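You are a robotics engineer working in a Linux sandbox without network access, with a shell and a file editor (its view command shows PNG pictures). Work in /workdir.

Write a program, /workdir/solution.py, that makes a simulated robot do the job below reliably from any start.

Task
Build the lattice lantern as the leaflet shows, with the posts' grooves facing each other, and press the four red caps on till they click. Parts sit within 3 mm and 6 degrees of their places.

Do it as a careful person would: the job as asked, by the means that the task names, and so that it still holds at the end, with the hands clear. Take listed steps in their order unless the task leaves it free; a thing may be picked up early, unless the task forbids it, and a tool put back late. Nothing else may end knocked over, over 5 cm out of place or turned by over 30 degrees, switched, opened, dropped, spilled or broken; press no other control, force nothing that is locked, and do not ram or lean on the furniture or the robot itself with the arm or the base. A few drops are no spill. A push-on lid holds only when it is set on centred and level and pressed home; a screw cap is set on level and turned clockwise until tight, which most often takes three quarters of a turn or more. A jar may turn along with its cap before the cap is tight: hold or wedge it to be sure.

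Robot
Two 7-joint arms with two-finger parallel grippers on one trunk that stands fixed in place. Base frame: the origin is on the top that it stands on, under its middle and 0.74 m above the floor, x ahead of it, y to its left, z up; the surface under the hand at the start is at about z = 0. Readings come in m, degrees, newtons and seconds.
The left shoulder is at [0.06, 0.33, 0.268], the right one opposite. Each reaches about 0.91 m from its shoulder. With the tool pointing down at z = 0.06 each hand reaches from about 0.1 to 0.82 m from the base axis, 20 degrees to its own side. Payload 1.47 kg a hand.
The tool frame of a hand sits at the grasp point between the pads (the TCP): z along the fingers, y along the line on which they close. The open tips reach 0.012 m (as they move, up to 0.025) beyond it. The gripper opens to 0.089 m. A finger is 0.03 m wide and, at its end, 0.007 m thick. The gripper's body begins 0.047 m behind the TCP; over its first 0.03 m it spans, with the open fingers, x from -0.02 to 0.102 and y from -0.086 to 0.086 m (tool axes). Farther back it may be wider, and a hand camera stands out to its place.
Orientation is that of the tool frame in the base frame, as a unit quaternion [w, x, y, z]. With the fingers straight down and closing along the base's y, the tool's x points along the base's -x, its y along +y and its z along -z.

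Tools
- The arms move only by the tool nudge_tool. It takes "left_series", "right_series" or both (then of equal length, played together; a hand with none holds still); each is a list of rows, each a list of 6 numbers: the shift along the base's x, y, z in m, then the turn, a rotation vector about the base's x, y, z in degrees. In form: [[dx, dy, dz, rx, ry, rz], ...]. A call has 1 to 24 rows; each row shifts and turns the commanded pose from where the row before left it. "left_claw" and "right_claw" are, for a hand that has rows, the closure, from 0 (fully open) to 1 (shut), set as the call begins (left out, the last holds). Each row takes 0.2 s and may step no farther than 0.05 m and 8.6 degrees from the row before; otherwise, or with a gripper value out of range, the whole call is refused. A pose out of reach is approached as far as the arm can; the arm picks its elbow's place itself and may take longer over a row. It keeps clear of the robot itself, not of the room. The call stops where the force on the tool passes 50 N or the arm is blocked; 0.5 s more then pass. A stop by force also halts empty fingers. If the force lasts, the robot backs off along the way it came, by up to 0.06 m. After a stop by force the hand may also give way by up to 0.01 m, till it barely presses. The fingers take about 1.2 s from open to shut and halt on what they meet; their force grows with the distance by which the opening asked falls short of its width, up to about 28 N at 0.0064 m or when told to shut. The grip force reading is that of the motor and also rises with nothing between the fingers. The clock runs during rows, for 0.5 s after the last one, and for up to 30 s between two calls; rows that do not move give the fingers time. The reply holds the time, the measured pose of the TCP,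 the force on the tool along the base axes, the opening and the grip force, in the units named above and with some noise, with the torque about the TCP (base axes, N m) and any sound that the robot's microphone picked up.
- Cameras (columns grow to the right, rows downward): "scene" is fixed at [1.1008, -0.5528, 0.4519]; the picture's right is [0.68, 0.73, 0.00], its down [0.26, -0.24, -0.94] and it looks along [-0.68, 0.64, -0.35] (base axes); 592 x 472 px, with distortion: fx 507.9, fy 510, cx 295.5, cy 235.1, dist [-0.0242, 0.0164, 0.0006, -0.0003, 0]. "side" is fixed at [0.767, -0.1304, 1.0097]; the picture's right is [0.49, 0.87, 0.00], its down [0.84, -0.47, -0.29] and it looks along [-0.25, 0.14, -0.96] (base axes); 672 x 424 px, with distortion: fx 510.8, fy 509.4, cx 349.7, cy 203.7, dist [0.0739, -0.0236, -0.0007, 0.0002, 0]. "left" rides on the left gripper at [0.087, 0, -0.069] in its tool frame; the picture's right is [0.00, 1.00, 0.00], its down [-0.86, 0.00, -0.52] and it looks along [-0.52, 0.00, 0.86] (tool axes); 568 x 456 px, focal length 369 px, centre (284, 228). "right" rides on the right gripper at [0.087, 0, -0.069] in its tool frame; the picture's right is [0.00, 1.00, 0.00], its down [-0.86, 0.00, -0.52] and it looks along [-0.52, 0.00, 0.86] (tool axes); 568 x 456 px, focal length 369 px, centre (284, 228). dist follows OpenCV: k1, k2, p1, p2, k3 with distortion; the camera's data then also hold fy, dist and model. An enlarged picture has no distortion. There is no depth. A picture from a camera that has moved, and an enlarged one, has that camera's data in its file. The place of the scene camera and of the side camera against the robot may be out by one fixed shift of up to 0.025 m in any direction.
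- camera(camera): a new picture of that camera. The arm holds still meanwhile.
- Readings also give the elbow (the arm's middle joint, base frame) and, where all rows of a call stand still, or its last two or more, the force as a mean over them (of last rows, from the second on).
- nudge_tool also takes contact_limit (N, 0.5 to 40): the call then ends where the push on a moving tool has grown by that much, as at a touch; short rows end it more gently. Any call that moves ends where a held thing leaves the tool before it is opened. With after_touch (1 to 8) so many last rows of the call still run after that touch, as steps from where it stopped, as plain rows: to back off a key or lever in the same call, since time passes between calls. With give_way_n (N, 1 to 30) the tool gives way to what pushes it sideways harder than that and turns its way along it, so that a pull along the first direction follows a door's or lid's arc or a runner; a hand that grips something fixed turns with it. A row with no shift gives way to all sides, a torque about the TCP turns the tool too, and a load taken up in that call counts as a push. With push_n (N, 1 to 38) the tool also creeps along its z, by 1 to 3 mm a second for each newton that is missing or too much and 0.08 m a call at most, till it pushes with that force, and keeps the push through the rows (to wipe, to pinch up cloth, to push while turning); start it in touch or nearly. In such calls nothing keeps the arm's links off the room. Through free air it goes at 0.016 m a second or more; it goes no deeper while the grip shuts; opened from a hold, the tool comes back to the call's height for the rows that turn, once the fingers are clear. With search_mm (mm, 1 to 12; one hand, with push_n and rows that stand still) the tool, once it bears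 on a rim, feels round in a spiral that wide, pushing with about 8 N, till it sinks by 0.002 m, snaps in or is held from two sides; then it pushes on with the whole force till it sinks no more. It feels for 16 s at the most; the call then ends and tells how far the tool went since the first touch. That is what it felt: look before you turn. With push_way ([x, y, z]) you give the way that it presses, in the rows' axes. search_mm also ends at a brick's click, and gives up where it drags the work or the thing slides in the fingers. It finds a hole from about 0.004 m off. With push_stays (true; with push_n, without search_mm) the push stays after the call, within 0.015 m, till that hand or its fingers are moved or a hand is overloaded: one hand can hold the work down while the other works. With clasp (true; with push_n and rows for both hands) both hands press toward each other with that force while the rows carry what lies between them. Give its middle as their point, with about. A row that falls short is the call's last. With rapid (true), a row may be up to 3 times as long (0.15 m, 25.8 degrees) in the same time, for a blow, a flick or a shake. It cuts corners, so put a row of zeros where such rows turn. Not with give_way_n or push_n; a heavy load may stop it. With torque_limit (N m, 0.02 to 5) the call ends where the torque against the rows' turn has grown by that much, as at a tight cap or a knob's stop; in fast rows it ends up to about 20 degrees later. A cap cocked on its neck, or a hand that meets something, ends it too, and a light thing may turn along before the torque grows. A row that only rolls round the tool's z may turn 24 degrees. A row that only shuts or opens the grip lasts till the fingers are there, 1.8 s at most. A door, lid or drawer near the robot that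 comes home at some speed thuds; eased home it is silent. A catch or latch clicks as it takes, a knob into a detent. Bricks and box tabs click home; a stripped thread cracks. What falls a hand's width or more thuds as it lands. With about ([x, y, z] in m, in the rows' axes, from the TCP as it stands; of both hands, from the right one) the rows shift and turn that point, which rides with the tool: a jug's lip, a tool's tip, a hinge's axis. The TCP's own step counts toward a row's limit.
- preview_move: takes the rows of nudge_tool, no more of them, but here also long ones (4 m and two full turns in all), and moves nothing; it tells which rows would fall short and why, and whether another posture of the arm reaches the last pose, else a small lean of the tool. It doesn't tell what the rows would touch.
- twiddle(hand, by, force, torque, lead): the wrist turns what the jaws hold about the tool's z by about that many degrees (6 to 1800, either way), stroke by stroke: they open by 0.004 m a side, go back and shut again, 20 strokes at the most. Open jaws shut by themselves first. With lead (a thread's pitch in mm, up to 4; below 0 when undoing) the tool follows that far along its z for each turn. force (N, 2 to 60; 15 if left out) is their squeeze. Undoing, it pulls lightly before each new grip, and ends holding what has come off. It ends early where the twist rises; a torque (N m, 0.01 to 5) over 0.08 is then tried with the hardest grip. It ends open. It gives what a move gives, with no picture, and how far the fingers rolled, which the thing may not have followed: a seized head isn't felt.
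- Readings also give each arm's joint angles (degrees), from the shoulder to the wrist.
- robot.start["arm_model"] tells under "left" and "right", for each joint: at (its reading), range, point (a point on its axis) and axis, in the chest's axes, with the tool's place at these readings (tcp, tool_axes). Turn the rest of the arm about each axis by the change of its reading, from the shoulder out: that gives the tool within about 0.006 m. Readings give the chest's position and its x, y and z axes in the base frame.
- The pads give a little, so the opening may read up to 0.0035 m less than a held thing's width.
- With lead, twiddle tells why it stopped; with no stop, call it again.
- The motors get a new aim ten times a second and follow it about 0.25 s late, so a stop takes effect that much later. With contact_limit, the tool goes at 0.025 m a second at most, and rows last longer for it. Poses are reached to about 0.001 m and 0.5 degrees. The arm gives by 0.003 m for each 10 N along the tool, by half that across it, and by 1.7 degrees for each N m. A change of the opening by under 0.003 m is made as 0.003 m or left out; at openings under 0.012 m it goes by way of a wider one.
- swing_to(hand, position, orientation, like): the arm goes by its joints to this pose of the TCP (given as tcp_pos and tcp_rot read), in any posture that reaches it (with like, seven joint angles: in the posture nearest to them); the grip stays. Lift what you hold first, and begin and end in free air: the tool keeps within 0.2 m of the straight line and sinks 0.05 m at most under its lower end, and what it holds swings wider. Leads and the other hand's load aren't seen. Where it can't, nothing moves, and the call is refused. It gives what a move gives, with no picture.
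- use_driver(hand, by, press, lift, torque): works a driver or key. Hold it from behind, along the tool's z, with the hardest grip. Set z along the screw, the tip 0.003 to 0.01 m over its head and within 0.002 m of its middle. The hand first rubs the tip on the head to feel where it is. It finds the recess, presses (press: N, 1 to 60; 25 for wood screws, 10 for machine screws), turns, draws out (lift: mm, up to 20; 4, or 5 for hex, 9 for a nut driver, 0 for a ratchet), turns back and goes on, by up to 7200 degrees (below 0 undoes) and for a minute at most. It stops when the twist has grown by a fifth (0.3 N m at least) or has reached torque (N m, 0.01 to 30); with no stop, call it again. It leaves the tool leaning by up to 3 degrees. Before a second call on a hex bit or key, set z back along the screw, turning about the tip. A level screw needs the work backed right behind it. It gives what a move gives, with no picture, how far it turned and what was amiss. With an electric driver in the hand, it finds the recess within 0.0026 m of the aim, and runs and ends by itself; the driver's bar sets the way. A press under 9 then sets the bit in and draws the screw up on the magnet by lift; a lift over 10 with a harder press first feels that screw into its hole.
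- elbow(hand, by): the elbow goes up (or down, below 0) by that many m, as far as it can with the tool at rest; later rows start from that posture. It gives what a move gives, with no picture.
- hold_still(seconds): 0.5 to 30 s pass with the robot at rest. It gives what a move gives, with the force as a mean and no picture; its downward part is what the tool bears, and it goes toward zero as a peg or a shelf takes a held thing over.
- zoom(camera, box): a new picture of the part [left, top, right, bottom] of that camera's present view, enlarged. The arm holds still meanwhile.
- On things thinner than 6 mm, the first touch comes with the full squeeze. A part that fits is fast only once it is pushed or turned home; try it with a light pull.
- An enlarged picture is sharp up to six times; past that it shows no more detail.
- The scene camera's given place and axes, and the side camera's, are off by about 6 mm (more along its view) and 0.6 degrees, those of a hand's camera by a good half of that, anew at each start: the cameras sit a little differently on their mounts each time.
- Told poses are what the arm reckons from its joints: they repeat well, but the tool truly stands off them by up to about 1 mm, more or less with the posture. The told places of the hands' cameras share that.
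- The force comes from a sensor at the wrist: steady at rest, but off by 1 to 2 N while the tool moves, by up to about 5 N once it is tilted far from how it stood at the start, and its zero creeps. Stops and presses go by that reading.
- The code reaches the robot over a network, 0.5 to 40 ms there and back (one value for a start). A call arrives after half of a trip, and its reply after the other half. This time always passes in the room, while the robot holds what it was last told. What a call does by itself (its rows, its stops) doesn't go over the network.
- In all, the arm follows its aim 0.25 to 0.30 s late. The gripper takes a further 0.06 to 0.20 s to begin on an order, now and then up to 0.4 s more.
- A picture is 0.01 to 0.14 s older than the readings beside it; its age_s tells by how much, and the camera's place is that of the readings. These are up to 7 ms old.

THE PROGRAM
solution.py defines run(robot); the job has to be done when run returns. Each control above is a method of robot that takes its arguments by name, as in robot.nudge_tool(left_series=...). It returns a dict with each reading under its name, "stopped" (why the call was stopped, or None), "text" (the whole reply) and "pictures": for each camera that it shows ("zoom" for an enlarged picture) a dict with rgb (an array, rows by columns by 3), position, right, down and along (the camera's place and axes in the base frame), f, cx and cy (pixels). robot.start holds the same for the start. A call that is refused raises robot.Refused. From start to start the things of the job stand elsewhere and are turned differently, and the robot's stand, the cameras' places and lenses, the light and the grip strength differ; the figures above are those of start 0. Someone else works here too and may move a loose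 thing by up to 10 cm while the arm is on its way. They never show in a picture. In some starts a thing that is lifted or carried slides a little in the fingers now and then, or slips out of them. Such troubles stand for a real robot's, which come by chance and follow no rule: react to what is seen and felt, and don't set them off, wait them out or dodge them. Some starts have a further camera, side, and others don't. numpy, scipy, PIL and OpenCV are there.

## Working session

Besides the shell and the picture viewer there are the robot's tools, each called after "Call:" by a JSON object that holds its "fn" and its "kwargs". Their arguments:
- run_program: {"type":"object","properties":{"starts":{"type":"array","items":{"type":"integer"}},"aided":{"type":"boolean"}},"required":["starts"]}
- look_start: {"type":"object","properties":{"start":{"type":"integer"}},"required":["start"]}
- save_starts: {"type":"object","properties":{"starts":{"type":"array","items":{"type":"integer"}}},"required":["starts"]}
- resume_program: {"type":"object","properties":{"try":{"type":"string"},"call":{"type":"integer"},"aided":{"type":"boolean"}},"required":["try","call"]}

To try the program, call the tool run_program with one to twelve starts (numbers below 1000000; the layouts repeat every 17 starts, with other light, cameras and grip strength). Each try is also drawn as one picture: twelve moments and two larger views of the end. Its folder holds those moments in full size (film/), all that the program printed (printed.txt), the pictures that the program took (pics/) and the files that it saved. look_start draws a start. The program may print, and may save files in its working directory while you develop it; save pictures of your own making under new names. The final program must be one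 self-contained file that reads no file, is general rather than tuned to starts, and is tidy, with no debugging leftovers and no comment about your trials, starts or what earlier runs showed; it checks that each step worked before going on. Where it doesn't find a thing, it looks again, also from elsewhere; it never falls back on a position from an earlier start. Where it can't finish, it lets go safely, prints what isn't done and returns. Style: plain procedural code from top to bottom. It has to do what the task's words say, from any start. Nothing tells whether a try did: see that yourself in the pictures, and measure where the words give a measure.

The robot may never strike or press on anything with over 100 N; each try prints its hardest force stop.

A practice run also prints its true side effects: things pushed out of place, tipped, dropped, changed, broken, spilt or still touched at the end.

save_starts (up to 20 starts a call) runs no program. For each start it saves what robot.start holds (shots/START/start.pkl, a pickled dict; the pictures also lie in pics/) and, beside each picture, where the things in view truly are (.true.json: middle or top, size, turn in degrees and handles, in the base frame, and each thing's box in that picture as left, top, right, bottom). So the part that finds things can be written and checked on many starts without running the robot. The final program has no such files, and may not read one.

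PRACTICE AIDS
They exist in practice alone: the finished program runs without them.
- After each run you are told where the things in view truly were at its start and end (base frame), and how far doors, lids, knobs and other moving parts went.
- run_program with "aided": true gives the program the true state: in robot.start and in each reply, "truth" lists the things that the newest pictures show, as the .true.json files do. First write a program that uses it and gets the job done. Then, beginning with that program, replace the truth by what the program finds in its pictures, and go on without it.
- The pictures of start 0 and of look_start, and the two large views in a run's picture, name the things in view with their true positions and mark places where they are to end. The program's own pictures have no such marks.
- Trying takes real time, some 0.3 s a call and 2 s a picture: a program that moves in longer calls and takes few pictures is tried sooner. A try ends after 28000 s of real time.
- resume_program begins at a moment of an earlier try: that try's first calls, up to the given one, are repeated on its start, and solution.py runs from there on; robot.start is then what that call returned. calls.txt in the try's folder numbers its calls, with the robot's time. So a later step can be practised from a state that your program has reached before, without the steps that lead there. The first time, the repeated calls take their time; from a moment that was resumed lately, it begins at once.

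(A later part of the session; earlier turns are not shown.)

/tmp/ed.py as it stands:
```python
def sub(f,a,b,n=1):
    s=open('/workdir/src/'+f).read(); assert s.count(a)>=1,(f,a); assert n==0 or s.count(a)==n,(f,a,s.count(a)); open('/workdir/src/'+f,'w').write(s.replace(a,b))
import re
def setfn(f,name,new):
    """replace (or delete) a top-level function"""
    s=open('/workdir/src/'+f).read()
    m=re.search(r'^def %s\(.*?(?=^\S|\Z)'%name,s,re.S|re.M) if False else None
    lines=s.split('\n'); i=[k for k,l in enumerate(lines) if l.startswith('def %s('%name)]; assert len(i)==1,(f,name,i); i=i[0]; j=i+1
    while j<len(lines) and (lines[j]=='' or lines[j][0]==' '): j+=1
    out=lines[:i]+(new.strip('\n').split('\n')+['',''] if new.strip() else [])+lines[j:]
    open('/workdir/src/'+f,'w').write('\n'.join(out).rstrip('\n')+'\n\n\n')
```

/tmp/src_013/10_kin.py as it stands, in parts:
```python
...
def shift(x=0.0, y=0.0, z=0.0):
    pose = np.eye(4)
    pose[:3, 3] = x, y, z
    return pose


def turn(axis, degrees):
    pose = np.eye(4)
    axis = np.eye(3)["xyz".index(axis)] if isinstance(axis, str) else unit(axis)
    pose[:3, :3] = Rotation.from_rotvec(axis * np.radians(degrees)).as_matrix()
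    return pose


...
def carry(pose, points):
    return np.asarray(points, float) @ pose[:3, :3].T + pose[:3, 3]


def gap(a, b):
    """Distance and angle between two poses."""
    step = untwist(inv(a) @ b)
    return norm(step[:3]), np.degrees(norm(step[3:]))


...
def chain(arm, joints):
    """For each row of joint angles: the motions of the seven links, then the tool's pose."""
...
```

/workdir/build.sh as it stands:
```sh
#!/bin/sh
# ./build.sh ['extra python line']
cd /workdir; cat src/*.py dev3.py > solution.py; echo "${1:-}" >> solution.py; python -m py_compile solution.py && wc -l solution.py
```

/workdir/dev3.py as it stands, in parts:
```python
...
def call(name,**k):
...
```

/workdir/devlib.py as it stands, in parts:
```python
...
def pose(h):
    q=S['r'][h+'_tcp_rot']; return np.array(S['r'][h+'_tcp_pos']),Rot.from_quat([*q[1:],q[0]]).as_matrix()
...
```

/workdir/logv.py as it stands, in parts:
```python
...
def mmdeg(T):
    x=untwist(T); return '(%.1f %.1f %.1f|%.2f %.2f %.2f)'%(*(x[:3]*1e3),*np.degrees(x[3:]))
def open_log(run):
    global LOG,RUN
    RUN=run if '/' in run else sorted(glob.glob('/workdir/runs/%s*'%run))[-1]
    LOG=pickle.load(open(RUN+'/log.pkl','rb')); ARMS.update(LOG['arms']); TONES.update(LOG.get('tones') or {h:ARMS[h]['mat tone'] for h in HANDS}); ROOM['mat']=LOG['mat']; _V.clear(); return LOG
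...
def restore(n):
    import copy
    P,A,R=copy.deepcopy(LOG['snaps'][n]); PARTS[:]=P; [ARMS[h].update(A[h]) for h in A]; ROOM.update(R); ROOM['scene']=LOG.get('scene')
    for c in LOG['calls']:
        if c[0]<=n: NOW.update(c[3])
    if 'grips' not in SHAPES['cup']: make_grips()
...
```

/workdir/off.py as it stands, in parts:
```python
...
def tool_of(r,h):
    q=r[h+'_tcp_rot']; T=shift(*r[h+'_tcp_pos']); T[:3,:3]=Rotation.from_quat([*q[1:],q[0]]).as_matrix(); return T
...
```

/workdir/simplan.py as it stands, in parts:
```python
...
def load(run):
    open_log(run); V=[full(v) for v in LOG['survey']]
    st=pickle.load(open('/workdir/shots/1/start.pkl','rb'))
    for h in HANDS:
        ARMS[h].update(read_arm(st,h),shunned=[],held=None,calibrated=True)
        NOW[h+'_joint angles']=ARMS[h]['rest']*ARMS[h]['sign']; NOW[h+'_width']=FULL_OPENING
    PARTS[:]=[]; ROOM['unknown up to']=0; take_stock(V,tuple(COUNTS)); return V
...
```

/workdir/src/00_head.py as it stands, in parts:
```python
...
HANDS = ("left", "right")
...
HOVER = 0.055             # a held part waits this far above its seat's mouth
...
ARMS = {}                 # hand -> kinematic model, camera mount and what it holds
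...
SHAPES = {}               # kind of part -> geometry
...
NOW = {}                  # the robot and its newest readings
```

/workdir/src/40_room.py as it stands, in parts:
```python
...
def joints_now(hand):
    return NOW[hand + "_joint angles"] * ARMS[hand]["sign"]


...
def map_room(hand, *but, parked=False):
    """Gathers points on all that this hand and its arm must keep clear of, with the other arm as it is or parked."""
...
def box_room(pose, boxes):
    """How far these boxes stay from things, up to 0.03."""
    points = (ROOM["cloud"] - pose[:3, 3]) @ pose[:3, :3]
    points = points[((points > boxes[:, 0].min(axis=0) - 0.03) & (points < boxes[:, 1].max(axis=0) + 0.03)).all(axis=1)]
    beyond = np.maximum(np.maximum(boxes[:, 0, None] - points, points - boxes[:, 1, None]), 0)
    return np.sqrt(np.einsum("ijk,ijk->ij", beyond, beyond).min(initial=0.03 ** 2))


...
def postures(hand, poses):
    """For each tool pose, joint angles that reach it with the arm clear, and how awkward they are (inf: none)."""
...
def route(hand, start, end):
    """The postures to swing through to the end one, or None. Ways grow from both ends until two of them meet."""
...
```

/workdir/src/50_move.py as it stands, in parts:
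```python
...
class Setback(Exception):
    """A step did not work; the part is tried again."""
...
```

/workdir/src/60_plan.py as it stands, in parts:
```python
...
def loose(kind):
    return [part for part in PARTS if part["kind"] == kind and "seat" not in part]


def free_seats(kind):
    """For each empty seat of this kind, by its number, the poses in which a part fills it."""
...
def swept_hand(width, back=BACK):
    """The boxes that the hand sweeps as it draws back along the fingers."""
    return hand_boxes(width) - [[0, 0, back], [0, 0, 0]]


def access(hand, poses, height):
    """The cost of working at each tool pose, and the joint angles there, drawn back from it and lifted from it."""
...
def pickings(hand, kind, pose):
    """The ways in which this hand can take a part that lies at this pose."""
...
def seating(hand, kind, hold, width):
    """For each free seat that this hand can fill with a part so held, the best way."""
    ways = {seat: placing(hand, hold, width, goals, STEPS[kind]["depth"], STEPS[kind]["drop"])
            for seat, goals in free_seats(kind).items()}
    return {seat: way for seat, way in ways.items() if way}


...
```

View /workdir/runs/015_start3/film.png

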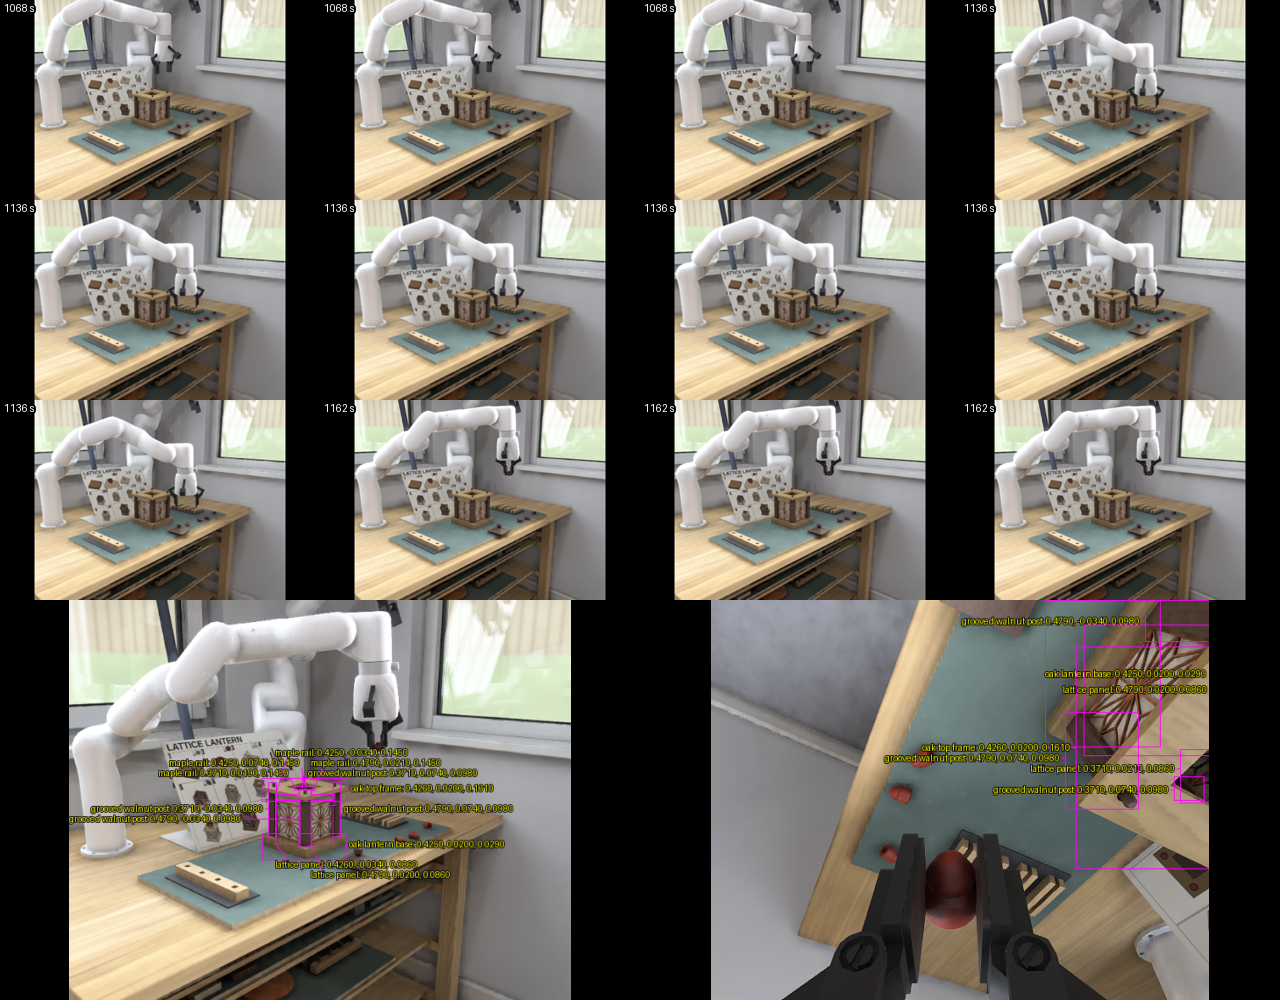

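```bash
cd /workdir && python - <<'EOF'
exec(open('/workdir/logv.py').read())
open_log('015'); restore(917)
h='right'; a=ARMS[h]; print(a['range'], a['sign'])
q0=joints_now(h)
for q1 in ([7,46,0,79,66,121,-132],[5,34,0,99,72,109,-136],[4,23,0,117,81,98,-140],[5,12,0,131,94,87,-144]):
    map_room(h); r=route(h,q0,np.array(q1,float)); print(q1,[x.round().tolist() for x in r])
    P=chain(a,np.linspace(q0,q1,11))[:,7]
    print((P[:,2,3]*1e3).round(), (norm(P[:,:3,3]-np.linspace(P[0,:3,3],P[-1,:3,3],11),axis=1)*1e3).round(), P[-1,:3,2], P[-1,:3,0])
EOF
```

```text
[[-175.  175.]
 [-116.  118.]
 [-175.  175.]
 [  -3.  181.]
 [-175.  175.]
 [ -95.  178.]
 [-175.  175.]] [1. 1. 1. 1. 1. 1. 1.]
[7, 46, 0, 79, 66, 121, -132] [[38.0, 38.0, -3.0, 33.0, 5.0, 93.0, 100.0], [7.0, 46.0, 0.0, 79.0, 66.0, 121.0, -132.0]]
[293. 264. 241. 225. 215. 211. 212. 217. 227. 239. 253.] [ 0. 26. 45. 59. 66. 67. 63. 54. 40. 22.  0.] [-0.71  0.7   0.01] [ 0.   -0.01  1.  ]
[5, 34, 0, 99, 72, 109, -136] [[38.0, 38.0, -3.0, 33.0, 5.0, 93.0, 100.0], [5.0, 34.0, 0.0, 99.0, 72.0, 109.0, -136.0]]
[293. 265. 244. 229. 220. 216. 218. 223. 231. 241. 252.] [ 0. 24. 42. 54. 61. 62. 57. 49. 36. 19.  0.] [-0.51  0.86  0.01] [ 0.   -0.01  1.  ]
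[4, 23, 0, 117, 81, 98, -140] [[38.0, 38.0, -3.0, 33.0, 5.0, 93.0, 100.0], [4.0, 23.0, 0.0, 117.0, 81.0, 98.0, -140.0]]
[293. 267. 248. 235. 228. 225. 227. 231. 237. 243. 248.] [ 0. 21. 37. 47. 52. 51. 47. 39. 28. 15.  0.] [-0.28  0.96  0.01] [ 0.01 -0.    1.  ]
[5, 12, 0, 131, 94, 87, -144] [[5.0, 12.0, 0.0, 131.0, 94.0, 87.0, -144.0]]
[293. 272. 259. 251. 249. 250. 254. 258. 261. 261. 256.] [ 0. 18. 30. 38. 42. 42. 39. 34. 26. 15.  0.] [-0.  1.  0.] [-0.02 -0.    1.  ]
```

```bash
cd /workdir && cat > /tmp/t2.py <<'EOF'
exec(open('/workdir/logv.py').read())
rows=[]
for r in sorted(glob.glob('/workdir/runs/01[0-5]*')):
    try: L=pickle.load(open(r+'/log.pkl','rb'))
    except Exception as e: continue
    last={}
    for n,name,k,rep in L['calls']:
        if name=='swing_to':
            h=k['hand']
            if h+'_joint angles' in last:
                d=np.array(rep[h+'_joint angles'])-last[h+'_joint angles']
                rows.append((np.abs(d).max(),np.degrees(np.arccos(-tool_of(rep,h)[2,2])),gap(tool_of(rep,h),tool_of(last,h))[1],rep[h+'_width'],np.abs(np.array(k['like'])-rep[h+'_joint angles']).max()))
        last.update(rep)
rows=np.array(rows); print(len(rows))
print(rows[np.argsort(-rows[:,0])[:12]]); print(rows[np.argsort(-rows[:,1])[:8]]); print(rows[np.argsort(-rows[:,4])[:5]])
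EOF
python /tmp/t2.py; grep -h REFUSED runs/0*/dbg.txt | cut -c1-150 | tail -20
```

```text
642
[[219.3    0.16 179.35   0.09  16.2 ]
 [199.4   48.23  84.01   0.     5.45]
 [197.2   24.02 179.55   0.09  12.45]
 [196.7   24.11 179.88   0.09  12.35]
 [196.6   23.96 179.97   0.09   0.5 ]
 [196.5   23.87 179.66   0.09   1.14]
 [196.4   23.94 179.83   0.09   6.21]
 [196.3   11.89 179.75   0.09   0.28]
 [196.2   23.94 179.77   0.09   0.29]
 [196.1    0.26 152.49   0.01   2.95]
 [196.1   23.85 179.93   0.09   1.47]
 [196.1   11.67 179.88   0.09   0.42]]
[[100.2   65.36  91.71   0.    38.03]
 [199.4   48.23  84.01   0.     5.45]
 [ 12.2   45.24  11.95   0.     5.45]
 [109.4   45.    29.16   0.     4.22]
 [ 28.5   32.65  27.86   0.     0.5 ]
 [ 39.1   31.31   0.38   0.09   1.21]
 [ 49.1   31.22   0.63   0.09   0.56]
 [ 30.1   31.21   0.2    0.09   0.46]]
[[ 31.9    0.41  29.58   0.    52.88]
 [100.2   65.36  91.71   0.    38.03]
 [118.9   14.93 179.74   0.02  24.1 ]
 [133.    15.06 178.88   0.09  19.4 ]
 [ 37.3   15.04   0.41   0.01  19.1 ]]
[914 1154s] REFUSED swing_to a move was refused: it found no way there; nothing moved
[917 1157s] REFUSED swing_to a move was refused: it found no way there; nothing moved
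[916 1155s] REFUSED swing_to a move was refused: it found no way there; nothing moved
[918 1158s] REFUSED swing_to a move was refused: it found no way there; nothing moved
[919 1159s] REFUSED swing_to a move was refused: it found no way there; nothing moved
[920 1161s] REFUSED swing_to a move was refused: it found no way there; nothing moved/tmp/t2.py:12: RuntimeWarning: invalid value encountered in arccos
  rows.append((np.abs(d).max(),np.degrees(np.arccos(-tool_of(rep,h)[2,2])),gap(tool_of(rep,h),tool_of(last,h))[1],rep[h+'_width'],np.abs(np.array(k['like'])-rep[h+'_joint angles']).max()))
```

```bash
cd /workdir && cat > /tmp/hook.py <<'EOF'
RESUME=[("015_start3",917)]
def HOOK():
    h='right'; q0=joints_now(h)
    def go(q,tag):
        q=np.array(q,float); g=chain(ARMS[h],q)[0,7]; x,y,z,w=Rotation.from_matrix(g[:3,:3]).as_quat().tolist()
        try:
            call('swing_to',hand=h,position=g[:3,3].tolist(),orientation=[w,x,y,z],like=q.tolist()); print(tag,'ok',joints_now(h).round(),(g[:3,3]*1e3).round()); return True
        except Setback as e: print(tag,'refused'); return False
    q1=np.array([5,2,0,131,94,87,-144.])
    if go(q0*[1,1,1,1,1,1,0]+[0,0,0,0,0,0,-144],'j7 only 244'): go(q0,'back')
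    if go(q1,'direct'): go(q0,'back')
    go(np.r_[q0[:6],-22],'j7 half'); 
    if go(q1,'rest'): go(np.r_[q0[:6],-22],'back')
    qa=joints_now(h)
    for k in (1,2,3,4): go(qa+(q1-qa)*k/4,'quarter %d'%k)
    raise RuntimeError('end')
EOF
./build.sh "$(cat /tmp/hook.py)"
```

```text
1904 solution.py
```

Call:
{"fn": "resume_program", "kwargs": {"try": "015_start3", "call": 917}}

```text
start 3: the program ran to its end; ended at 1168 s after 9 calls; force stops 0; side effects: lantern cap1 is still touched; picture: runs/016_start3/film.png
truly, at the start (base frame, m): oak lantern base middle [0.425, 0.02, 0.029], turned 90.0 degrees; red candle cup middle [0.626, -0.08, 0.024], turned 0.0 degrees; battery candle middle [0.625, -0.252, 0.037], turned 106.0 degrees; grooved walnut post middle [0.546, -0.305, 0.096], turned 90.0 degrees; lattice panel middle [0.492, 0.325, 0.064], turned 90.0 degrees; maple rail middle [0.307, 0.068, 0.022], turned -73.0 degrees; grooved walnut post middle [0.492, -0.305, 0.096], turned 90.0 degrees; lattice panel middle [0.444, 0.325, 0.064], turned 90.0 degrees; maple rail middle [0.264, 0.318, 0.01], turned 132.0 degrees; grooved walnut post middle [0.438, -0.305, 0.096], turned 90.0 degrees; lattice panel middle [0.396, 0.325, 0.064], turned 90.0 degrees; maple rail middle [0.457, 0.419, 0.022], turned -4.0 degrees; grooved walnut post middle [0.384, -0.305, 0.096], turned 90.0 degrees; lattice panel middle [0.348, 0.325, 0.064], turned 90.0 degrees; maple rail middle [0.464, 0.2, 0.022], turned -173.0 degrees; oak top frame middle [0.41, -0.163, 0.017], turned 90.0 degrees
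truly, at the end (base frame, m): oak lantern base middle [0.425, 0.02, 0.029], turned 90.0 degrees; red candle cup middle [0.426, 0.02, 0.05], turned 91.0 degrees; battery candle middle [0.425, 0.02, 0.076], turned -45.0 degrees; grooved walnut post middle [0.371, 0.074, 0.098], turned -90.0 degrees; lattice panel middle [0.425, 0.074, 0.086], turned 0.0 degrees; maple rail middle [0.371, 0.019, 0.145], turned 90.0 degrees; grooved walnut post middle [0.371, -0.034, 0.098], turned 0.0 degrees; lattice panel middle [0.371, 0.021, 0.086], turned -90.0 degrees; maple rail middle [0.479, 0.021, 0.145], turned -90.0 degrees; grooved walnut post middle [0.479, 0.074, 0.098], turned -180.0 degrees; lattice panel middle [0.426, -0.034, 0.086], turned 0.0 degrees; maple rail middle [0.425, 0.074, 0.145], turned 0.0 degrees; grooved walnut post middle [0.479, -0.034, 0.098], turned 90.0 degrees; lattice panel middle [0.479, 0.02, 0.086], turned -89.0 degrees; maple rail middle [0.425, -0.034, 0.145], turned -180.0 degrees; oak top frame middle [0.426, 0.02, 0.161], turned -180.0 degrees
j7 only 244 refused
direct refused
j7 half refused
rest refused
quarter 1 ok [30. 39. -2. 56. 27. 92. 39.] [550.  63. 282.]
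quarter 2 ok [ 21.  26.  -0.  82.  49.  90. -22.] [509.  37. 299.]
quarter 3 ok [ 10.  14.   3. 107.  71.  88. -83.] [486.   4. 325.]
quarter 4 ok [   4.    2.    1.  131.   94.   87. -144.] [480. -50. 334.]
Traceback (most recent call last):
  File "solution.py", line 1886, in run
    try: _run(robot)
         ~~~~^^^^^^^
  File "solution.py", line 1810, in run
    get_ready(robot)
    ~~~~~~~~~^^^^^^^
  File "solution.py", line 1879, in get_ready
    HOOK()
    ~~~~^^
  File "solution.py", line 1904, in HOOK
    raise RuntimeError('end')
RuntimeError: end

real 15 cpu 1 calls 922 sim 1168.1
```

```bash
cd /workdir && cat > /tmp/hook.py <<'EOF'
RESUME=[("015_start3",917)]
def HOOK():
    h='right'; q0=joints_now(h)
    def go(q,tag):
        q=np.array(q,float); g=chain(ARMS[h],q)[0,7]; x,y,z,w=Rotation.from_matrix(g[:3,:3]).as_quat().tolist(); t=NOW['time_s']
        try:
            call('swing_to',hand=h,position=g[:3,3].tolist(),orientation=[w,x,y,z],like=q.tolist()); print(tag,'ok',joints_now(h).round(),round(NOW['time_s']-t,1)); return True
        except Setback as e: print(tag,e); return False
    q1=np.array([5,2,0,131,94,87,-144.])
    go(np.r_[q0[:6],-22],'j7 half')
    qa=np.array([38,20,0,75,0,85,100.]); go(qa,'bent')
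    for j in (-22,-100,-144):
        if go(np.r_[qa[:6],j],'j7 %d'%j): go(qa,'back')
    for k in (2,3,4):
        if go(qa+(q1-qa)*k/4,'span %d'%k): go(qa,'back')
    if go(np.r_[q1[:6],0],'tilt only'): go(qa,'back')
    raise RuntimeError('end')
EOF
./build.sh "$(cat /tmp/hook.py)"
```

```text
1905 solution.py
```

Call:
{"fn": "resume_program", "kwargs": {"try": "015_start3", "call": 917}}

```text
start 3: the program ran to its end; ended at 1211 s after 16 calls; force stops 0; side effects: lantern cap1 is still touched; picture: runs/017_start3/film.png
truly, at the start (base frame, m): oak lantern base middle [0.425, 0.02, 0.029], turned 90.0 degrees; red candle cup middle [0.626, -0.08, 0.024], turned 0.0 degrees; battery candle middle [0.625, -0.252, 0.037], turned 106.0 degrees; grooved walnut post middle [0.546, -0.305, 0.096], turned 90.0 degrees; lattice panel middle [0.492, 0.325, 0.064], turned 90.0 degrees; maple rail middle [0.307, 0.068, 0.022], turned -73.0 degrees; grooved walnut post middle [0.492, -0.305, 0.096], turned 90.0 degrees; lattice panel middle [0.444, 0.325, 0.064], turned 90.0 degrees; maple rail middle [0.264, 0.318, 0.01], turned 132.0 degrees; grooved walnut post middle [0.438, -0.305, 0.096], turned 90.0 degrees; lattice panel middle [0.396, 0.325, 0.064], turned 90.0 degrees; maple rail middle [0.457, 0.419, 0.022], turned -4.0 degrees; grooved walnut post middle [0.384, -0.305, 0.096], turned 90.0 degrees; lattice panel middle [0.348, 0.325, 0.064], turned 90.0 degrees; maple rail middle [0.464, 0.2, 0.022], turned -173.0 degrees; oak top frame middle [0.41, -0.163, 0.017], turned 90.0 degrees
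truly, at the end (base frame, m): oak lantern base middle [0.425, 0.02, 0.029], turned 90.0 degrees; battery candle middle [0.425, 0.02, 0.076], turned -45.0 degrees; grooved walnut post middle [0.371, 0.074, 0.098], turned -90.0 degrees; lattice panel middle [0.425, 0.074, 0.086], turned 0.0 degrees; maple rail middle [0.371, 0.019, 0.145], turned 90.0 degrees; grooved walnut post middle [0.371, -0.034, 0.098], turned 0.0 degrees; lattice panel middle [0.371, 0.021, 0.086], turned -90.0 degrees; maple rail middle [0.479, 0.021, 0.145], turned -90.0 degrees; grooved walnut post middle [0.479, 0.074, 0.098], turned -180.0 degrees; lattice panel middle [0.426, -0.034, 0.086], turned 0.0 degrees; maple rail middle [0.425, 0.074, 0.145], turned 0.0 degrees; grooved walnut post middle [0.479, -0.034, 0.098], turned 90.0 degrees; lattice panel middle [0.479, 0.02, 0.086], turned -89.0 degrees; maple rail middle [0.425, -0.034, 0.145], turned -180.0 degrees; oak top frame middle [0.426, 0.02, 0.161], turned -180.0 degrees; walnut lantern roof middle [0.615, 0.001, 0.035], turned -85.0 degrees
j7 half a move was refused: it found no way there; nothing moved
bent ok [ 39.  20.  -1.  75.   0.  85. 100.] 2.4
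j7 -22 ok [ 36.  20.   2.  75.  -0.  85. -22.] 3.1
back ok [ 39.  20.  -1.  75.   0.  85. 100.] 3.1
j7 -100 ok [ 35.  20.   4.  75.  -1.  85. -99.] 4.6
back ok [41. 20. -4. 75.  1. 85. 99.] 4.7
j7 -144 ok [  36.   20.    3.   75.   -1.   85. -144.] 5.5
back ok [40. 20. -3. 75.  1. 85. 99.] 5.5
span 2 ok [ 22.  11.  -0. 103.  47.  86. -22.] 3.2
back ok [ 40.  20.  -2.  75.   1.  85. 100.] 3.2
span 3 ok [ 17.   6.  -4. 117.  71.  87. -83.] 4.6
back ok [ 36.  20.   2.  75.  -1.  85. 100.] 4.6
span 4 a move was refused: it found no way there; nothing moved
tilt only ok [ 17.   2. -12. 131.  94.  87.   0.] 3.2
back ok [39. 20. -2. 75.  1. 85. 99.] 3.2
Traceback (most recent call last):
  File "solution.py", line 1886, in run
    try: _run(robot)
         ~~~~^^^^^^^
  File "solution.py", line 1810, in run
    get_ready(robot)
    ~~~~~~~~~^^^^^^^
  File "solution.py", line 1879, in get_ready
    HOOK()
    ~~~~^^
  File "solution.py", line 1905, in HOOK
    raise RuntimeError('end')
RuntimeError: end

real 79 cpu 1 calls 931 sim 1211.0
```

```bash
cd /workdir && python - <<'EOF'
exec(open('/tmp/ed.py').read())
setfn('50_move.py','swing','''
def swing(hand, joints, pose, halvings=3):
    """Swings by the joints to this posture and tool pose; in two halves where the way is long, bowed or refused."""
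    stops = np.linspace(joints_now(hand), joints, 11)
    poses = chain(ARMS[hand], stops)[:, 7]
    path, reply = poses[:, :3, 3], None
    if not halvings or (np.abs(joints - stops[0]).max() < 130 and path[:, 2].min() > path[[0, -1], 2].min() - 0.03
                        and norm(path - np.linspace(path[0], path[-1], 11), axis=1).max() < 0.15):
        x, y, z, w = Rotation.from_matrix(pose[:3, :3]).as_quat().tolist()
        with suppress(*[Setback] * bool(halvings)):
            reply = call("swing_to", hand=hand, position=pose[:3, 3].tolist(), orientation=[w, x, y, z],
                         like=(joints * ARMS[hand]["sign"]).tolist())
    if reply is None:
        swing(hand, stops[5], poses[5], halvings - 1)
        swing(hand, joints, pose, halvings - 1)
    elif reply["stopped"]:
        raise Setback("the arm was stopped on its way")
''')
sub('50_move.py','''        with suppress(*[Setback] * bool(halvings)):
            reply = call("swing_to", hand=hand, position=pose[:3, 3].tolist(), orientation=[w, x, y, z],
                         like=(joints * ARMS[hand]["sign"]).tolist())
''','''        try:
            reply = call("swing_to", hand=hand, position=pose[:3, 3].tolist(), orientation=[w, x, y, z],
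                         like=(joints * ARMS[hand]["sign"]).tolist())
        except Setback:
            if not halvings:
                raise
''')
EOF
./build.sh 'MAXSET=6; RESUME=[("015_start3",914-1)]'; grep -n checkpoint runs/015_start3/dbg.txt | head -3
```

```text
1894 solution.py
3:[889 1070s] -- checkpoint
8:[897 1105s] -- checkpoint
14:[913 1151s] -- checkpoint
```

Call:
{"fn": "resume_program", "kwargs": {"try": "015_start3", "call": 913, "aided": true}}

```text
start 3: the program ran to its end; ended at 1577 s after 228 calls; force stops 0; side effects: lantern cap2 is still touched; picture: runs/018_start3/film.png
truly, at the start (base frame, m): oak lantern base middle [0.425, 0.02, 0.029], turned 90.0 degrees; red candle cup middle [0.626, -0.08, 0.024], turned 0.0 degrees; battery candle middle [0.625, -0.252, 0.037], turned 106.0 degrees; grooved walnut post middle [0.546, -0.305, 0.096], turned 90.0 degrees; lattice panel middle [0.492, 0.325, 0.064], turned 90.0 degrees; maple rail middle [0.307, 0.068, 0.022], turned -73.0 degrees; grooved walnut post middle [0.492, -0.305, 0.096], turned 90.0 degrees; lattice panel middle [0.444, 0.325, 0.064], turned 90.0 degrees; maple rail middle [0.264, 0.318, 0.01], turned 132.0 degrees; grooved walnut post middle [0.438, -0.305, 0.096], turned 90.0 degrees; lattice panel middle [0.396, 0.325, 0.064], turned 90.0 degrees; maple rail middle [0.457, 0.419, 0.022], turned -4.0 degrees; grooved walnut post middle [0.384, -0.305, 0.096], turned 90.0 degrees; lattice panel middle [0.348, 0.325, 0.064], turned 90.0 degrees; maple rail middle [0.464, 0.2, 0.022], turned -173.0 degrees; oak top frame middle [0.41, -0.163, 0.017], turned 90.0 degrees
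truly, at the end (base frame, m): oak lantern base middle [0.426, 0.02, 0.029], turned 90.0 degrees; red candle cup middle [0.426, 0.019, 0.05], turned 91.0 degrees; battery candle middle [0.426, 0.019, 0.076], turned -45.0 degrees; grooved walnut post middle [0.372, 0.073, 0.098], turned -90.0 degrees; lattice panel middle [0.427, 0.074, 0.086], turned 0.0 degrees; grooved walnut post middle [0.372, -0.035, 0.098], turned 0.0 degrees; lattice panel middle [0.372, 0.02, 0.086], turned -90.0 degrees; maple rail middle [0.48, 0.019, 0.145], turned -90.0 degrees; grooved walnut post middle [0.48, 0.074, 0.098], turned -180.0 degrees; lattice panel middle [0.427, -0.035, 0.086], turned 0.0 degrees; maple rail middle [0.426, 0.074, 0.145], turned 0.0 degrees; grooved walnut post middle [0.48, -0.034, 0.098], turned 90.0 degrees; lattice panel middle [0.48, 0.019, 0.086], turned -90.0 degrees; maple rail middle [0.427, -0.035, 0.145], turned -180.0 degrees; oak top frame middle [0.426, 0.019, 0.161], turned -180.0 degrees; walnut lantern roof middle [0.615, 0.001, 0.035], turned -85.0 degrees
Trying again: the cap lies otherwise than it seemed.
Trying again: the cap lies otherwise than it seemed.
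Trying again: the cap lies otherwise than it seemed.
Trying again: there is no free spot.
Trying again: there is no free spot.
Trying again: there is no free spot.
Trying again: there is no free spot.
Traceback (most recent call last):
  File "solution.py", line 1891, in run
    try: _run(robot)
         ~~~~^^^^^^^
  File "solution.py", line 1817, in run
    if not build(kind):
           ~~~~~^^^^^^
  File "solution.py", line 1806, in build
    work_on(kind)
    ~~~~~~~^^^^^^
  File "solution.py", line 1779, in work_on
    hand = holder()
  File "solution.py", line 1870, in holder
    if NOW.get('setbacks',0)>MAXSET: raise RuntimeError('too many setbacks')
                                     ^^^^^^^^^^^^^^^^^^^^^^^^^^^^^^^^^^^^^^^
RuntimeError: too many setbacks

real 620 cpu 164 calls 1141 sim 1576.9
```

```bash
cd /workdir; cut -c1-250 runs/018_start3/dbg.txt | grep -v "  host"
```

```text
[0 0s] resume ('015_start3', 913) 0.0
[914 1153s] -- checkpoint
[915 1154s] DELIVER cap seat 1 rise 0.002 q [   7.   46.    0.   79.   66.  121. -132.]
[926 1170s] lantern ('(0.8 -0.8 0.7|0.00 -0.00 -0.25)', 0.89) ('(0.8 -0.8 0.8|0.00 -0.00 -0.25)', 0.88)
[926 1170s] seat cap sights [4.1 0.  2. ] moved [ 0.   0.3 -0.2] -0.0545 base  vs truth [1.3, -0.8, 2.2] yaw 0.2
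[930 1172s]   scene (-0.7 0.6 -0.0|-0.00 -0.00 0.00) 0.6667
[930 1172s] hold cap ('(0.8 0.1 0.3|-0.01 0.10 0.02)', 1.01, 0.81) ('(1.3 0.0 -0.2|0.05 0.45 -0.25)', 0.9, 0.82) (0.3 -0.0 -0.2|0.01 0.17 -0.13) 0.8182 
[936 1182s] feel (0, 0) off [-0.  -0.2  0.3  0.1  0.2  0. ] sunk 6.2582 force [ 0.  -0.2 -0.1] [-11.   3.  -7.]
[938 1184s] push 5 short 0.4022 force [ 0.5 -0.3  0.2]
[948 1193s] lantern ('(-0.7 -0.2 -0.6|-0.00 0.00 0.36)', 0.86) ('(-0.7 -0.2 -0.6|-0.00 0.00 0.36)', 0.85)
[949 1193s]   scene (0.2 0.5 0.1|0.00 0.00 -0.00) 0.7027
[949 1193s] seated cap [-0.2  0.3  0.9] 0.4089 [(0.79, 0.79, 0), (0.75, 0.8, 0.05), (0.58, 0.78, 0.2)] 
[956 1214s] SOUND heard snap
[958 1217s] pressed cap left by 1.9708 proud -1.0706 [-2.7  2.5 35.2] 0
[966 1225s] lantern ('(-0.7 0.5 -0.5|-0.01 0.00 -0.38)', 0.85) ('(-0.7 0.5 -0.5|-0.01 0.00 -0.38)', 0.85)
[967 1225s]   scene (-0.0 1.1 0.4|-0.00 -0.00 0.00) 0.8333
[967 1225s] seated cap [-0.6  1.1 -0.9] 0.4857 [(0.84, 0.84, 0), (0.8, 0.85, 0.05), (0.64, 0.84, 0.2)] 
[974 1242s] pressed cap left by -0.2039 proud -0.7098 [-2.5  2.2 38.1] 0
[982 1249s] lantern ('(0.5 -0.4 -0.1|0.01 0.00 0.01)', 0.84) ('(0.5 -0.4 -0.1|0.01 0.00 0.01)', 0.84)
[983 1249s]   scene (0.1 0.9 0.4|-0.00 -0.00 0.00) 0.8475
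[983 1249s] seated cap [-0.5  1.  -0.9] 0.6849 [(0.83, 0.83, 0), (0.78, 0.83, 0.05), (0.63, 0.83, 0.2)] 
[983 1249s] -- checkpoint
[983 1249s] FETCH cap left seat 3 cost 4.8394 hold (-17.7 0.0 22.1|0.00 105.00 0.00) open 0.0444
[992 1270s]    scores cap [(1.38, 0.1), (1.18, 0), (1.07, 0), (1.25, 0.2), (1.13, 0.1), (1.04, 0.1)]
[992 1270s] measured cap (618.1 250.6 20.9|-10.95 -80.45 -12.83) -> (603.5 251.2 12.5|-8.64 10.53 0.46) 
[992 1270s] SETBACK the cap lies otherwise than it seemed
[992 1270s] -- checkpoint
[992 1270s] FETCH cap left seat 0 cost 2.0978 hold (-12.1 0.0 27.7|119.27 119.27 15.70) open 0.0444
[999 1294s]    scores cap [(1.55, 0), (1.01, 0.1), (0.86, 0), (1.72, 0.1), (1.1, 0.2), (0.73, 0.1)]
[999 1294s] measured cap (603.5 251.2 12.5|-10.87 8.39 -25.41) -> (595.8 250.9 23.7|10.44 94.93 25.33) 
[999 1294s] SETBACK the cap lies otherwise than it seemed
[999 1294s] -- checkpoint
[999 1294s] FETCH cap left seat None cost 20.8655 hold (-2.0 -0.0 17.0|127.28 -0.00 -127.28) open 0.0444
[1006 1310s]    scores cap [(1.14, 0.1), (1.12, 0), (1.09, 0), (1.7, 0.1), (1.1, 0.1), (1.09, 0.2)]
[1006 1310s] measured cap (613.2 201.1 22.9|23.62 -87.63 23.66) -> (596.3 184.3 24.0|-41.78 88.79 46.53) 
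[1006 1310s] SETBACK the cap lies otherwise than it seemed
[1006 1310s] -- checkpoint
[1006 1310s] FETCH cap left seat None cost 21.3791 hold (2.3 0.0 22.1|0.00 105.00 0.00) open 0.0444
[1013 1324s]    scores cap [(1.88, 0), (1.68, 0), (1.15, 0.1), (1.18, 0.2)]
[1013 1324s] measured cap (593.6 353.9 21.9|-23.72 -90.53 -22.61) -> (593.3 354.2 24.3|-28.46 -90.81 -17.72) 
[1018 1328s] last look 0.6742 0.8974
[1021 1333s] gripped 0.0198 off [ 0.7  0.1  0.2  0.1 -0.1 -0.3] [-0.4, 0.3, 0.0]
[1022 1335s] -- checkpoint
[1023 1336s] LAY DOWN (327.1 -134.0 22.2|100.84 -41.77 100.84) 0.0
[1029 1360s]   scene (0.6 0.6 0.5|0.00 -0.00 -0.00) 0.8101
[1029 1360s] hold cap ('(0.4 -0.1 -0.1|0.01 0.04 -0.56)', 1.67, 0.75) ('(0.5 -0.1 -0.3|0.04 0.09 -0.69)', 1.52, 0.72) (0.1 -0.0 -0.1|0.00 0.05 0.01) 0.7619 
[1033 1369s] -- checkpoint
[1033 1369s] FETCH cap right seat 0 cost 5.5324 hold (-18.0 0.0 17.0|0.00 90.00 0.00) open 0.0444
[1042 1395s]    scores cap [(1.85, 0), (1.85, 0), (1.06, 0.1), (1.12, 0.2)]
[1042 1395s] measured cap (327.1 -134.0 22.2|100.84 -41.77 100.84) -> (326.8 -133.6 24.4|100.42 -49.58 104.74) 
[1047 1399s] last look 1.397 0.9451
[1050 1404s] gripped 0.0198 off [ 0.2 -0.1  0.2  0.2 -0.2  0.1] [-0.2, 0.3, 0.4]
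[1051 1406s] -- checkpoint
[1052 1407s] DELIVER cap seat 0 rise 0.002 q [ -22.   19.   30.  125.   66.   97. -142.]
[1063 1422s] lantern ('(0.5 -0.4 0.9|0.00 -0.00 0.57)', 0.75) ('(0.6 -0.4 0.8|-0.00 -0.00 0.42)', 0.8)
[1063 1422s] seat cap sights [4.2 0.  2. ] moved [0.3 0.5 0.2] -0.1079 base  vs truth [0.8, -1.3, 1.9] yaw 0.7
[1067 1424s]   scene (0.2 0.6 -0.3|0.00 0.00 -0.00) 0.7246
[1067 1424s] hold cap ('(0.6 0.0 -0.1|-0.02 0.31 0.17)', 1.75, 0.85) ('(1.1 0.0 -0.6|0.03 0.66 0.02)', 1.63, 0.85) (0.3 -0.0 -0.3|0.01 0.23 -0.12) 0.8529 
[1073 1435s] feel (0, 0) off [ 0.4 -0.2 -0.8 -0.   0.6  0.5] sunk 6.5362 force [ 0.  -0.1  0. ] [-14.   6.  -7.]
[1075 1437s] push 5 short -0.1015 force [-0.2 -0.2  0. ]
[1085 1446s] lantern ('(-0.1 0.2 -0.8|-0.00 0.00 -0.61)', 0.77) ('(-0.0 0.0 -0.7|0.00 0.00 -0.67)', 0.74)
[1086 1446s]   scene (0.4 0.7 0.5|0.00 0.00 0.00) 0.8438
[1086 1446s] seated cap [ 0.5 -0.   1.1] 0.3267 [(1.73, 0.76, 0), (1.63, 0.72, 0.05), (1.55, 0.78, 0.2)] 
[1093 1465s] SOUND heard snap
[1095 1468s] pressed cap left by 1.4584 proud -0.4058 [-5.6  2.3 39.7] 0
[1103 1476s] lantern ('(-0.4 0.2 0.4|-0.00 -0.00 -0.18)', 0.84) ('(-0.4 0.2 0.4|-0.00 0.00 -0.18)', 0.84)
[1104 1476s]   scene (0.7 0.9 0.2|-0.00 -0.00 0.00) 0.8226
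[1104 1476s] seated cap [ 0.1  0.5 -0.9] 0.5624 [(1.77, 0.87, 0), (1.72, 0.88, 0.05), (1.56, 0.88, 0.2)] 
[1111 1493s] pressed cap left by 0.1313 proud -0.9925 [-6.5  3.  42.7] 0
[1119 1501s] lantern ('(0.4 0.1 -0.2|-0.00 -0.00 0.21)', 0.86) ('(0.4 0.1 -0.2|-0.00 -0.00 0.22)', 0.88)
[1120 1501s]   scene (0.4 1.0 0.3|-0.00 -0.00 0.00) 0.8
[1120 1501s] seated cap [ 0.1  0.8 -0.9] 0.3808 [(1.77, 0.88, 0), (1.71, 0.86, 0.05), (1.56, 0.87, 0.2)] 
[1120 1501s] -- checkpoint
[1120 1501s] FETCH cap left seat None cost 22.0365 hold (-17.7 -0.0 17.9|-19.61 73.18 -25.55) open 0.0344
[1128 1510s]    scores cap [(1.84, 0), (1.82, 0), (1.14, 0.1), (0.75, 0.2)]
[1128 1510s] measured cap (596.3 184.3 24.0|-92.67 -70.34 -101.96) -> (596.2 184.0 24.0|-92.34 -69.23 -102.11) 
[1133 1514s] last look 1.6475 0.951
[1136 1519s] gripped 0.0198 off [-0.7  0.1 -0.9  0.1  0.1 -0.1] [0.2, 0.2, 1.0]
[1137 1521s] -- checkpoint
[1138 1522s] SETBACK there is no free spot
[1138 1522s] -- checkpoint
[1139 1539s] SETBACK there is no free spot
[1139 1539s] -- checkpoint
[1140 1557s] SETBACK there is no free spot
[1140 1557s] -- checkpoint
[1141 1577s] SETBACK there is no free spot
[1141 1577s] -- checkpoint
```

View /workdir/runs/018_start3/film.png

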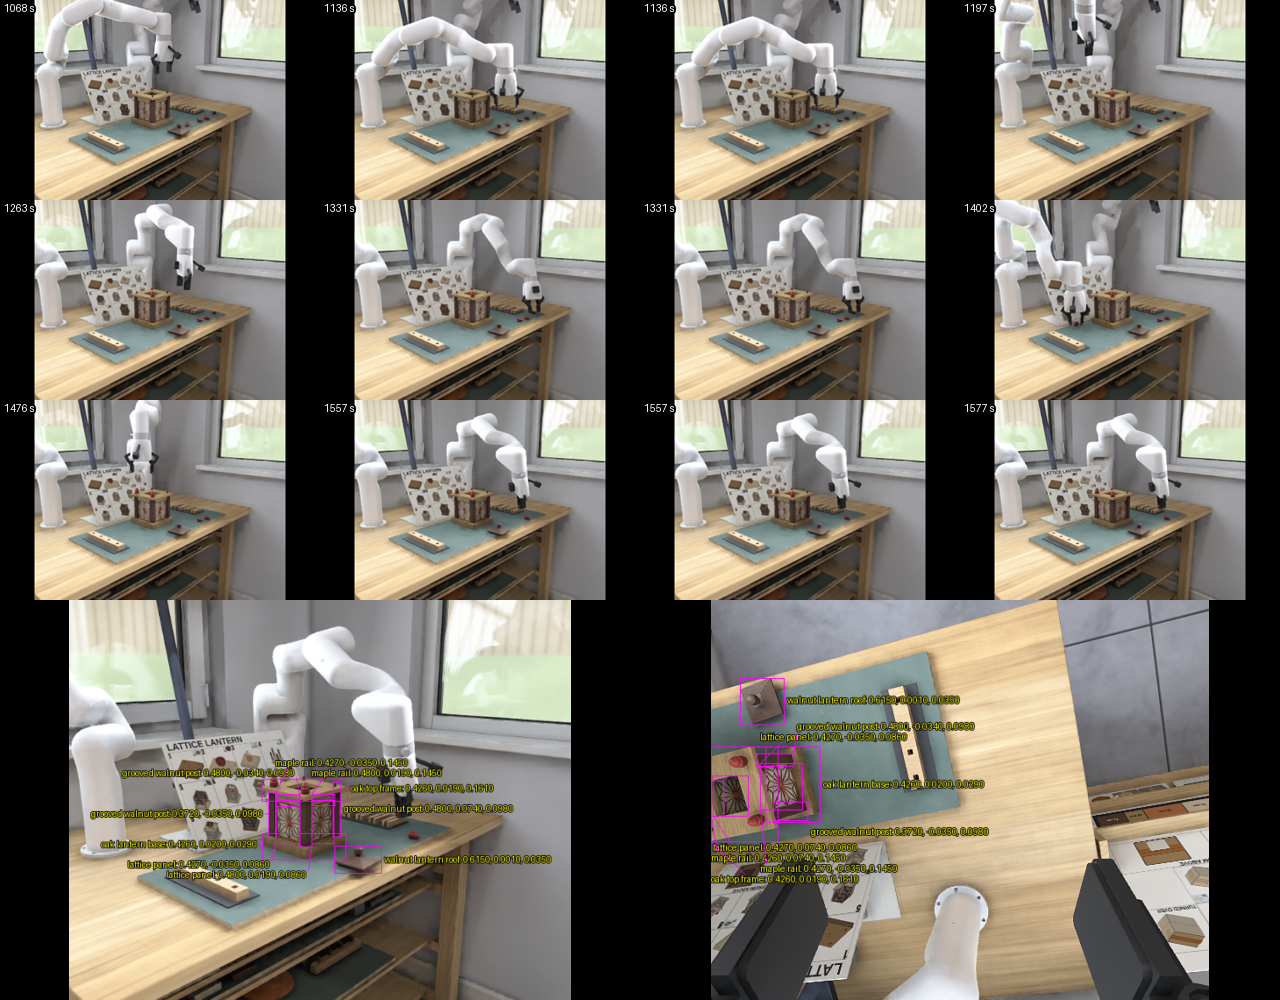

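```bash
cd /workdir && cat > /tmp/t3.py <<'EOF'
exec(open('/workdir/logv.py').read())
open_log('018'); restore(1120)
def pitch(T): return round(np.degrees(np.arccos(np.clip(-T[2,2],-1,1))))
print(list(free_seats('cap')), [g[0][:3,3] for g in free_seats('cap').values()])
for p in loose('cap'):
    print('cap',carry(p['pose'],SHAPES['cap']['middle']),p['pose'][:3,2])
    for h in HANDS:
        map_room(h,p,parked=True); t=time.time(); W=sorted(pickings(h,'cap',p['pose']),key=cost_of); print(h,len(W),time.time()-t)
        for i,w in enumerate(W):
            t=time.time(); s=seating(h,'cap',w['hold'],w['width']); g=p['pose']@w['grab']
            if i<6 or s: print('  ',i,'cost %.1f'%w['cost'],'pitch',pitch(g),'open',round(w['opening']*1e3),'hold',mmdeg(inv(w['hold'])),'tool z in cap',inv(w['hold'])[:3,2],'x',inv(w['hold'])[2,0].round(2),{k:(round(v['cost'],1),v['rise']) for k,v in s.items()},round(time.time()-t,1))
EOF
python /tmp/t3.py
```

```text
[2, 3] [array([0.48, 0.07, 0.17]), array([0.37, 0.07, 0.17])]
cap [0.61 0.25 0.02] [ 0.98  0.18 -0.08]
left 4 0.049706220626831055
   0 cost 2.4 pitch 16 open 27 hold (-19.0 -11.0 12.5|-93.91 -25.16 -122.39) tool z in cap [0.84 0.48 0.26] x 0.97 {} 0.0
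   1 cost 2.5 pitch 13 open 44 hold (-17.3 -10.0 -2.0|-110.40 -29.58 -110.40) tool z in cap [ 0.87  0.5  -0.  ] x 1.0 {} 0.1
   2 cost 3.9 pitch 13 open 44 hold (-17.3 -10.0 -2.0|-23.51 87.75 23.51) tool z in cap [0.87 0.5  0.  ] x -1.0 {} 0.1
   3 cost 4.0 pitch 16 open 27 hold (-19.0 -11.0 12.5|-19.61 73.18 25.55) tool z in cap [0.84 0.48 0.26] x -0.97 {} 0.0
right 0 0.03095221519470215
cap [0.6  0.2  0.02] [ 0.56  0.83 -0.08]
left 8 0.0454096794128418
   0 cost 2.0 pitch 16 open 34 hold (19.0 11.0 12.5|19.61 -73.18 25.55) tool z in cap [-0.84 -0.48  0.26] x 0.97 {} 0.0
   1 cost 2.0 pitch 16 open 34 hold (19.0 11.0 12.5|93.91 25.16 -122.39) tool z in cap [-0.84 -0.48  0.26] x -0.97 {} 0.0
   2 cost 2.4 pitch 12 open 44 hold (17.3 10.0 -2.0|23.51 -87.75 23.51) tool z in cap [-0.87 -0.5  -0.  ] x 1.0 {} 0.1
   3 cost 2.4 pitch 12 open 44 hold (17.3 10.0 -2.0|110.40 29.58 -110.40) tool z in cap [-0.87 -0.5   0.  ] x -1.0 {} 0.1
   4 cost 2.5 pitch 12 open 44 hold (17.3 10.0 8.0|23.51 -87.75 23.51) tool z in cap [-0.87 -0.5  -0.  ] x 1.0 {} 0.1
   5 cost 2.5 pitch 12 open 44 hold (17.3 10.0 8.0|110.40 29.58 -110.40) tool z in cap [-0.87 -0.5   0.  ] x -1.0 {} 0.2
right 0 0.09227228164672852
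```

```bash
cd /workdir && cat > /tmp/t3.py <<'EOF'
exec(open('/workdir/logv.py').read())
open_log('018'); restore(1120)
np.set_printoptions(precision=1,linewidth=250)
p=loose('cap')[0]
for h in HANDS:
  map_room(h,p,parked=True)
  for seat,goals in free_seats('cap').items():
    for pit in (90,75,60,45,-90,-75,-60,-45):
        hold=inv(shift(z=0.008)@turn('y',180-pit)@shift(z=-0.017)); poses=goals@inv(hold)
        j,c=postures(h,poses); c2,_=access(h,poses,0.011+HOVER)
        rooms=[box_room(shift(z=0.004)@q,swept_hand(0.0264)) for q in poses]
        print(h[0],seat,pit,'camup %.1f'%poses[0][2,0],''.join('.' if np.isinf(a) else 'p' if np.isinf(b) else 'x' if r<=0.001 else 'O' for a,b,r in zip(c,c2,rooms)), round(np.min(c2),1))
print([round(np.degrees(np.arctan2(q[1,2],q[0,2]))) for q in poses])
EOF
python /tmp/t3.py
```

```text
l 2 90 camup -1.0 .....pppp..pppp.p....... inf
l 2 75 camup -1.0 ....pppppp.ppppxxp...... 2.2
l 2 60 camup -0.9 ...pxxxxxp.pxxxxxxp..... 1.3
l 2 45 camup -0.7 .ppxxxxxxxpxxxxxxxxpp... 0.8
l 2 -90 camup 1.0 ppp.p............pppp... inf
l 2 -75 camup 1.0 pppxxp..........pppppp.p 2.2
l 2 -60 camup 0.9 pxxxxxp........pxxxxpp.p 1.3
l 2 -45 camup 0.7 xxxxxxxpp....ppxxxxxxxpx 0.8
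l 3 90 camup -1.0 p..........p.........ppp inf
l 3 75 camup -1.0 p.........pppp.....ppxxp 3.1
l 3 60 camup -0.9 xp......ppxxxpppppppxxxx 1.5
l 3 45 camup -0.7 xxx...xxpxxxxxxxxxxxxxxx 0.7
l 3 -90 camup 1.0 .........pppp..........p inf
l 3 -75 camup 1.0 pp.....ppxxppp........pp 3.3
l 3 -60 camup 0.9 xppp..ppxxxxpp......ppxx 1.7
l 3 -45 camup 0.7 xxxppxpxxxxxxxx...xxpxxx 0.8
r 2 90 camup -1.0 .........p..ppp.xxxxxx.. 2.9
r 2 75 camup -1.0 ........ppppppx.xxxxxxp. 2.2
r 2 60 camup -0.9 ........pppxxxxpxxxxxxp. 1.5
r 2 45 camup -0.7 .......pxxxxxxxpxxxxxxpp 1.0
r 2 -90 camup 1.0 ppp.pxpxxx...........p.. 2.9
r 2 -75 camup 1.0 ppxpxxxxxxp.........pppp 2.2
r 2 -60 camup 0.9 xpxpxxxxxxp.........pppx 1.5
r 2 -45 camup 0.7 xxxpxxxxxxpp.......pxxxx 1.0
r 3 90 camup -1.0 ..........ppxxx.xp...... 2.7
r 3 75 camup -1.0 .........pppxxxxxp...... 2.0
r 3 60 camup -0.9 .ppp...pxppxxxxxxxp..... 1.3
r 3 45 camup -0.7 pppppppxpppxxxxxxxppp..p 0.8
r 3 -90 camup 1.0 xxx.xp.................p 2.8
r 3 -75 camup 1.0 xxxxxp...............p.p 2.0
r 3 -60 camup 0.9 xxxxxxp......ppp...pxppx 1.3
r 3 -45 camup 0.7 xxxxxxppp..ppppppppxpppx 0.8
[90, 105, 120, 135, 150, 165, -180, -165, -150, -135, -120, -105, -90, -75, -60, -45, -30, -15, 0, 15, 30, 45, 60, 75]
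```

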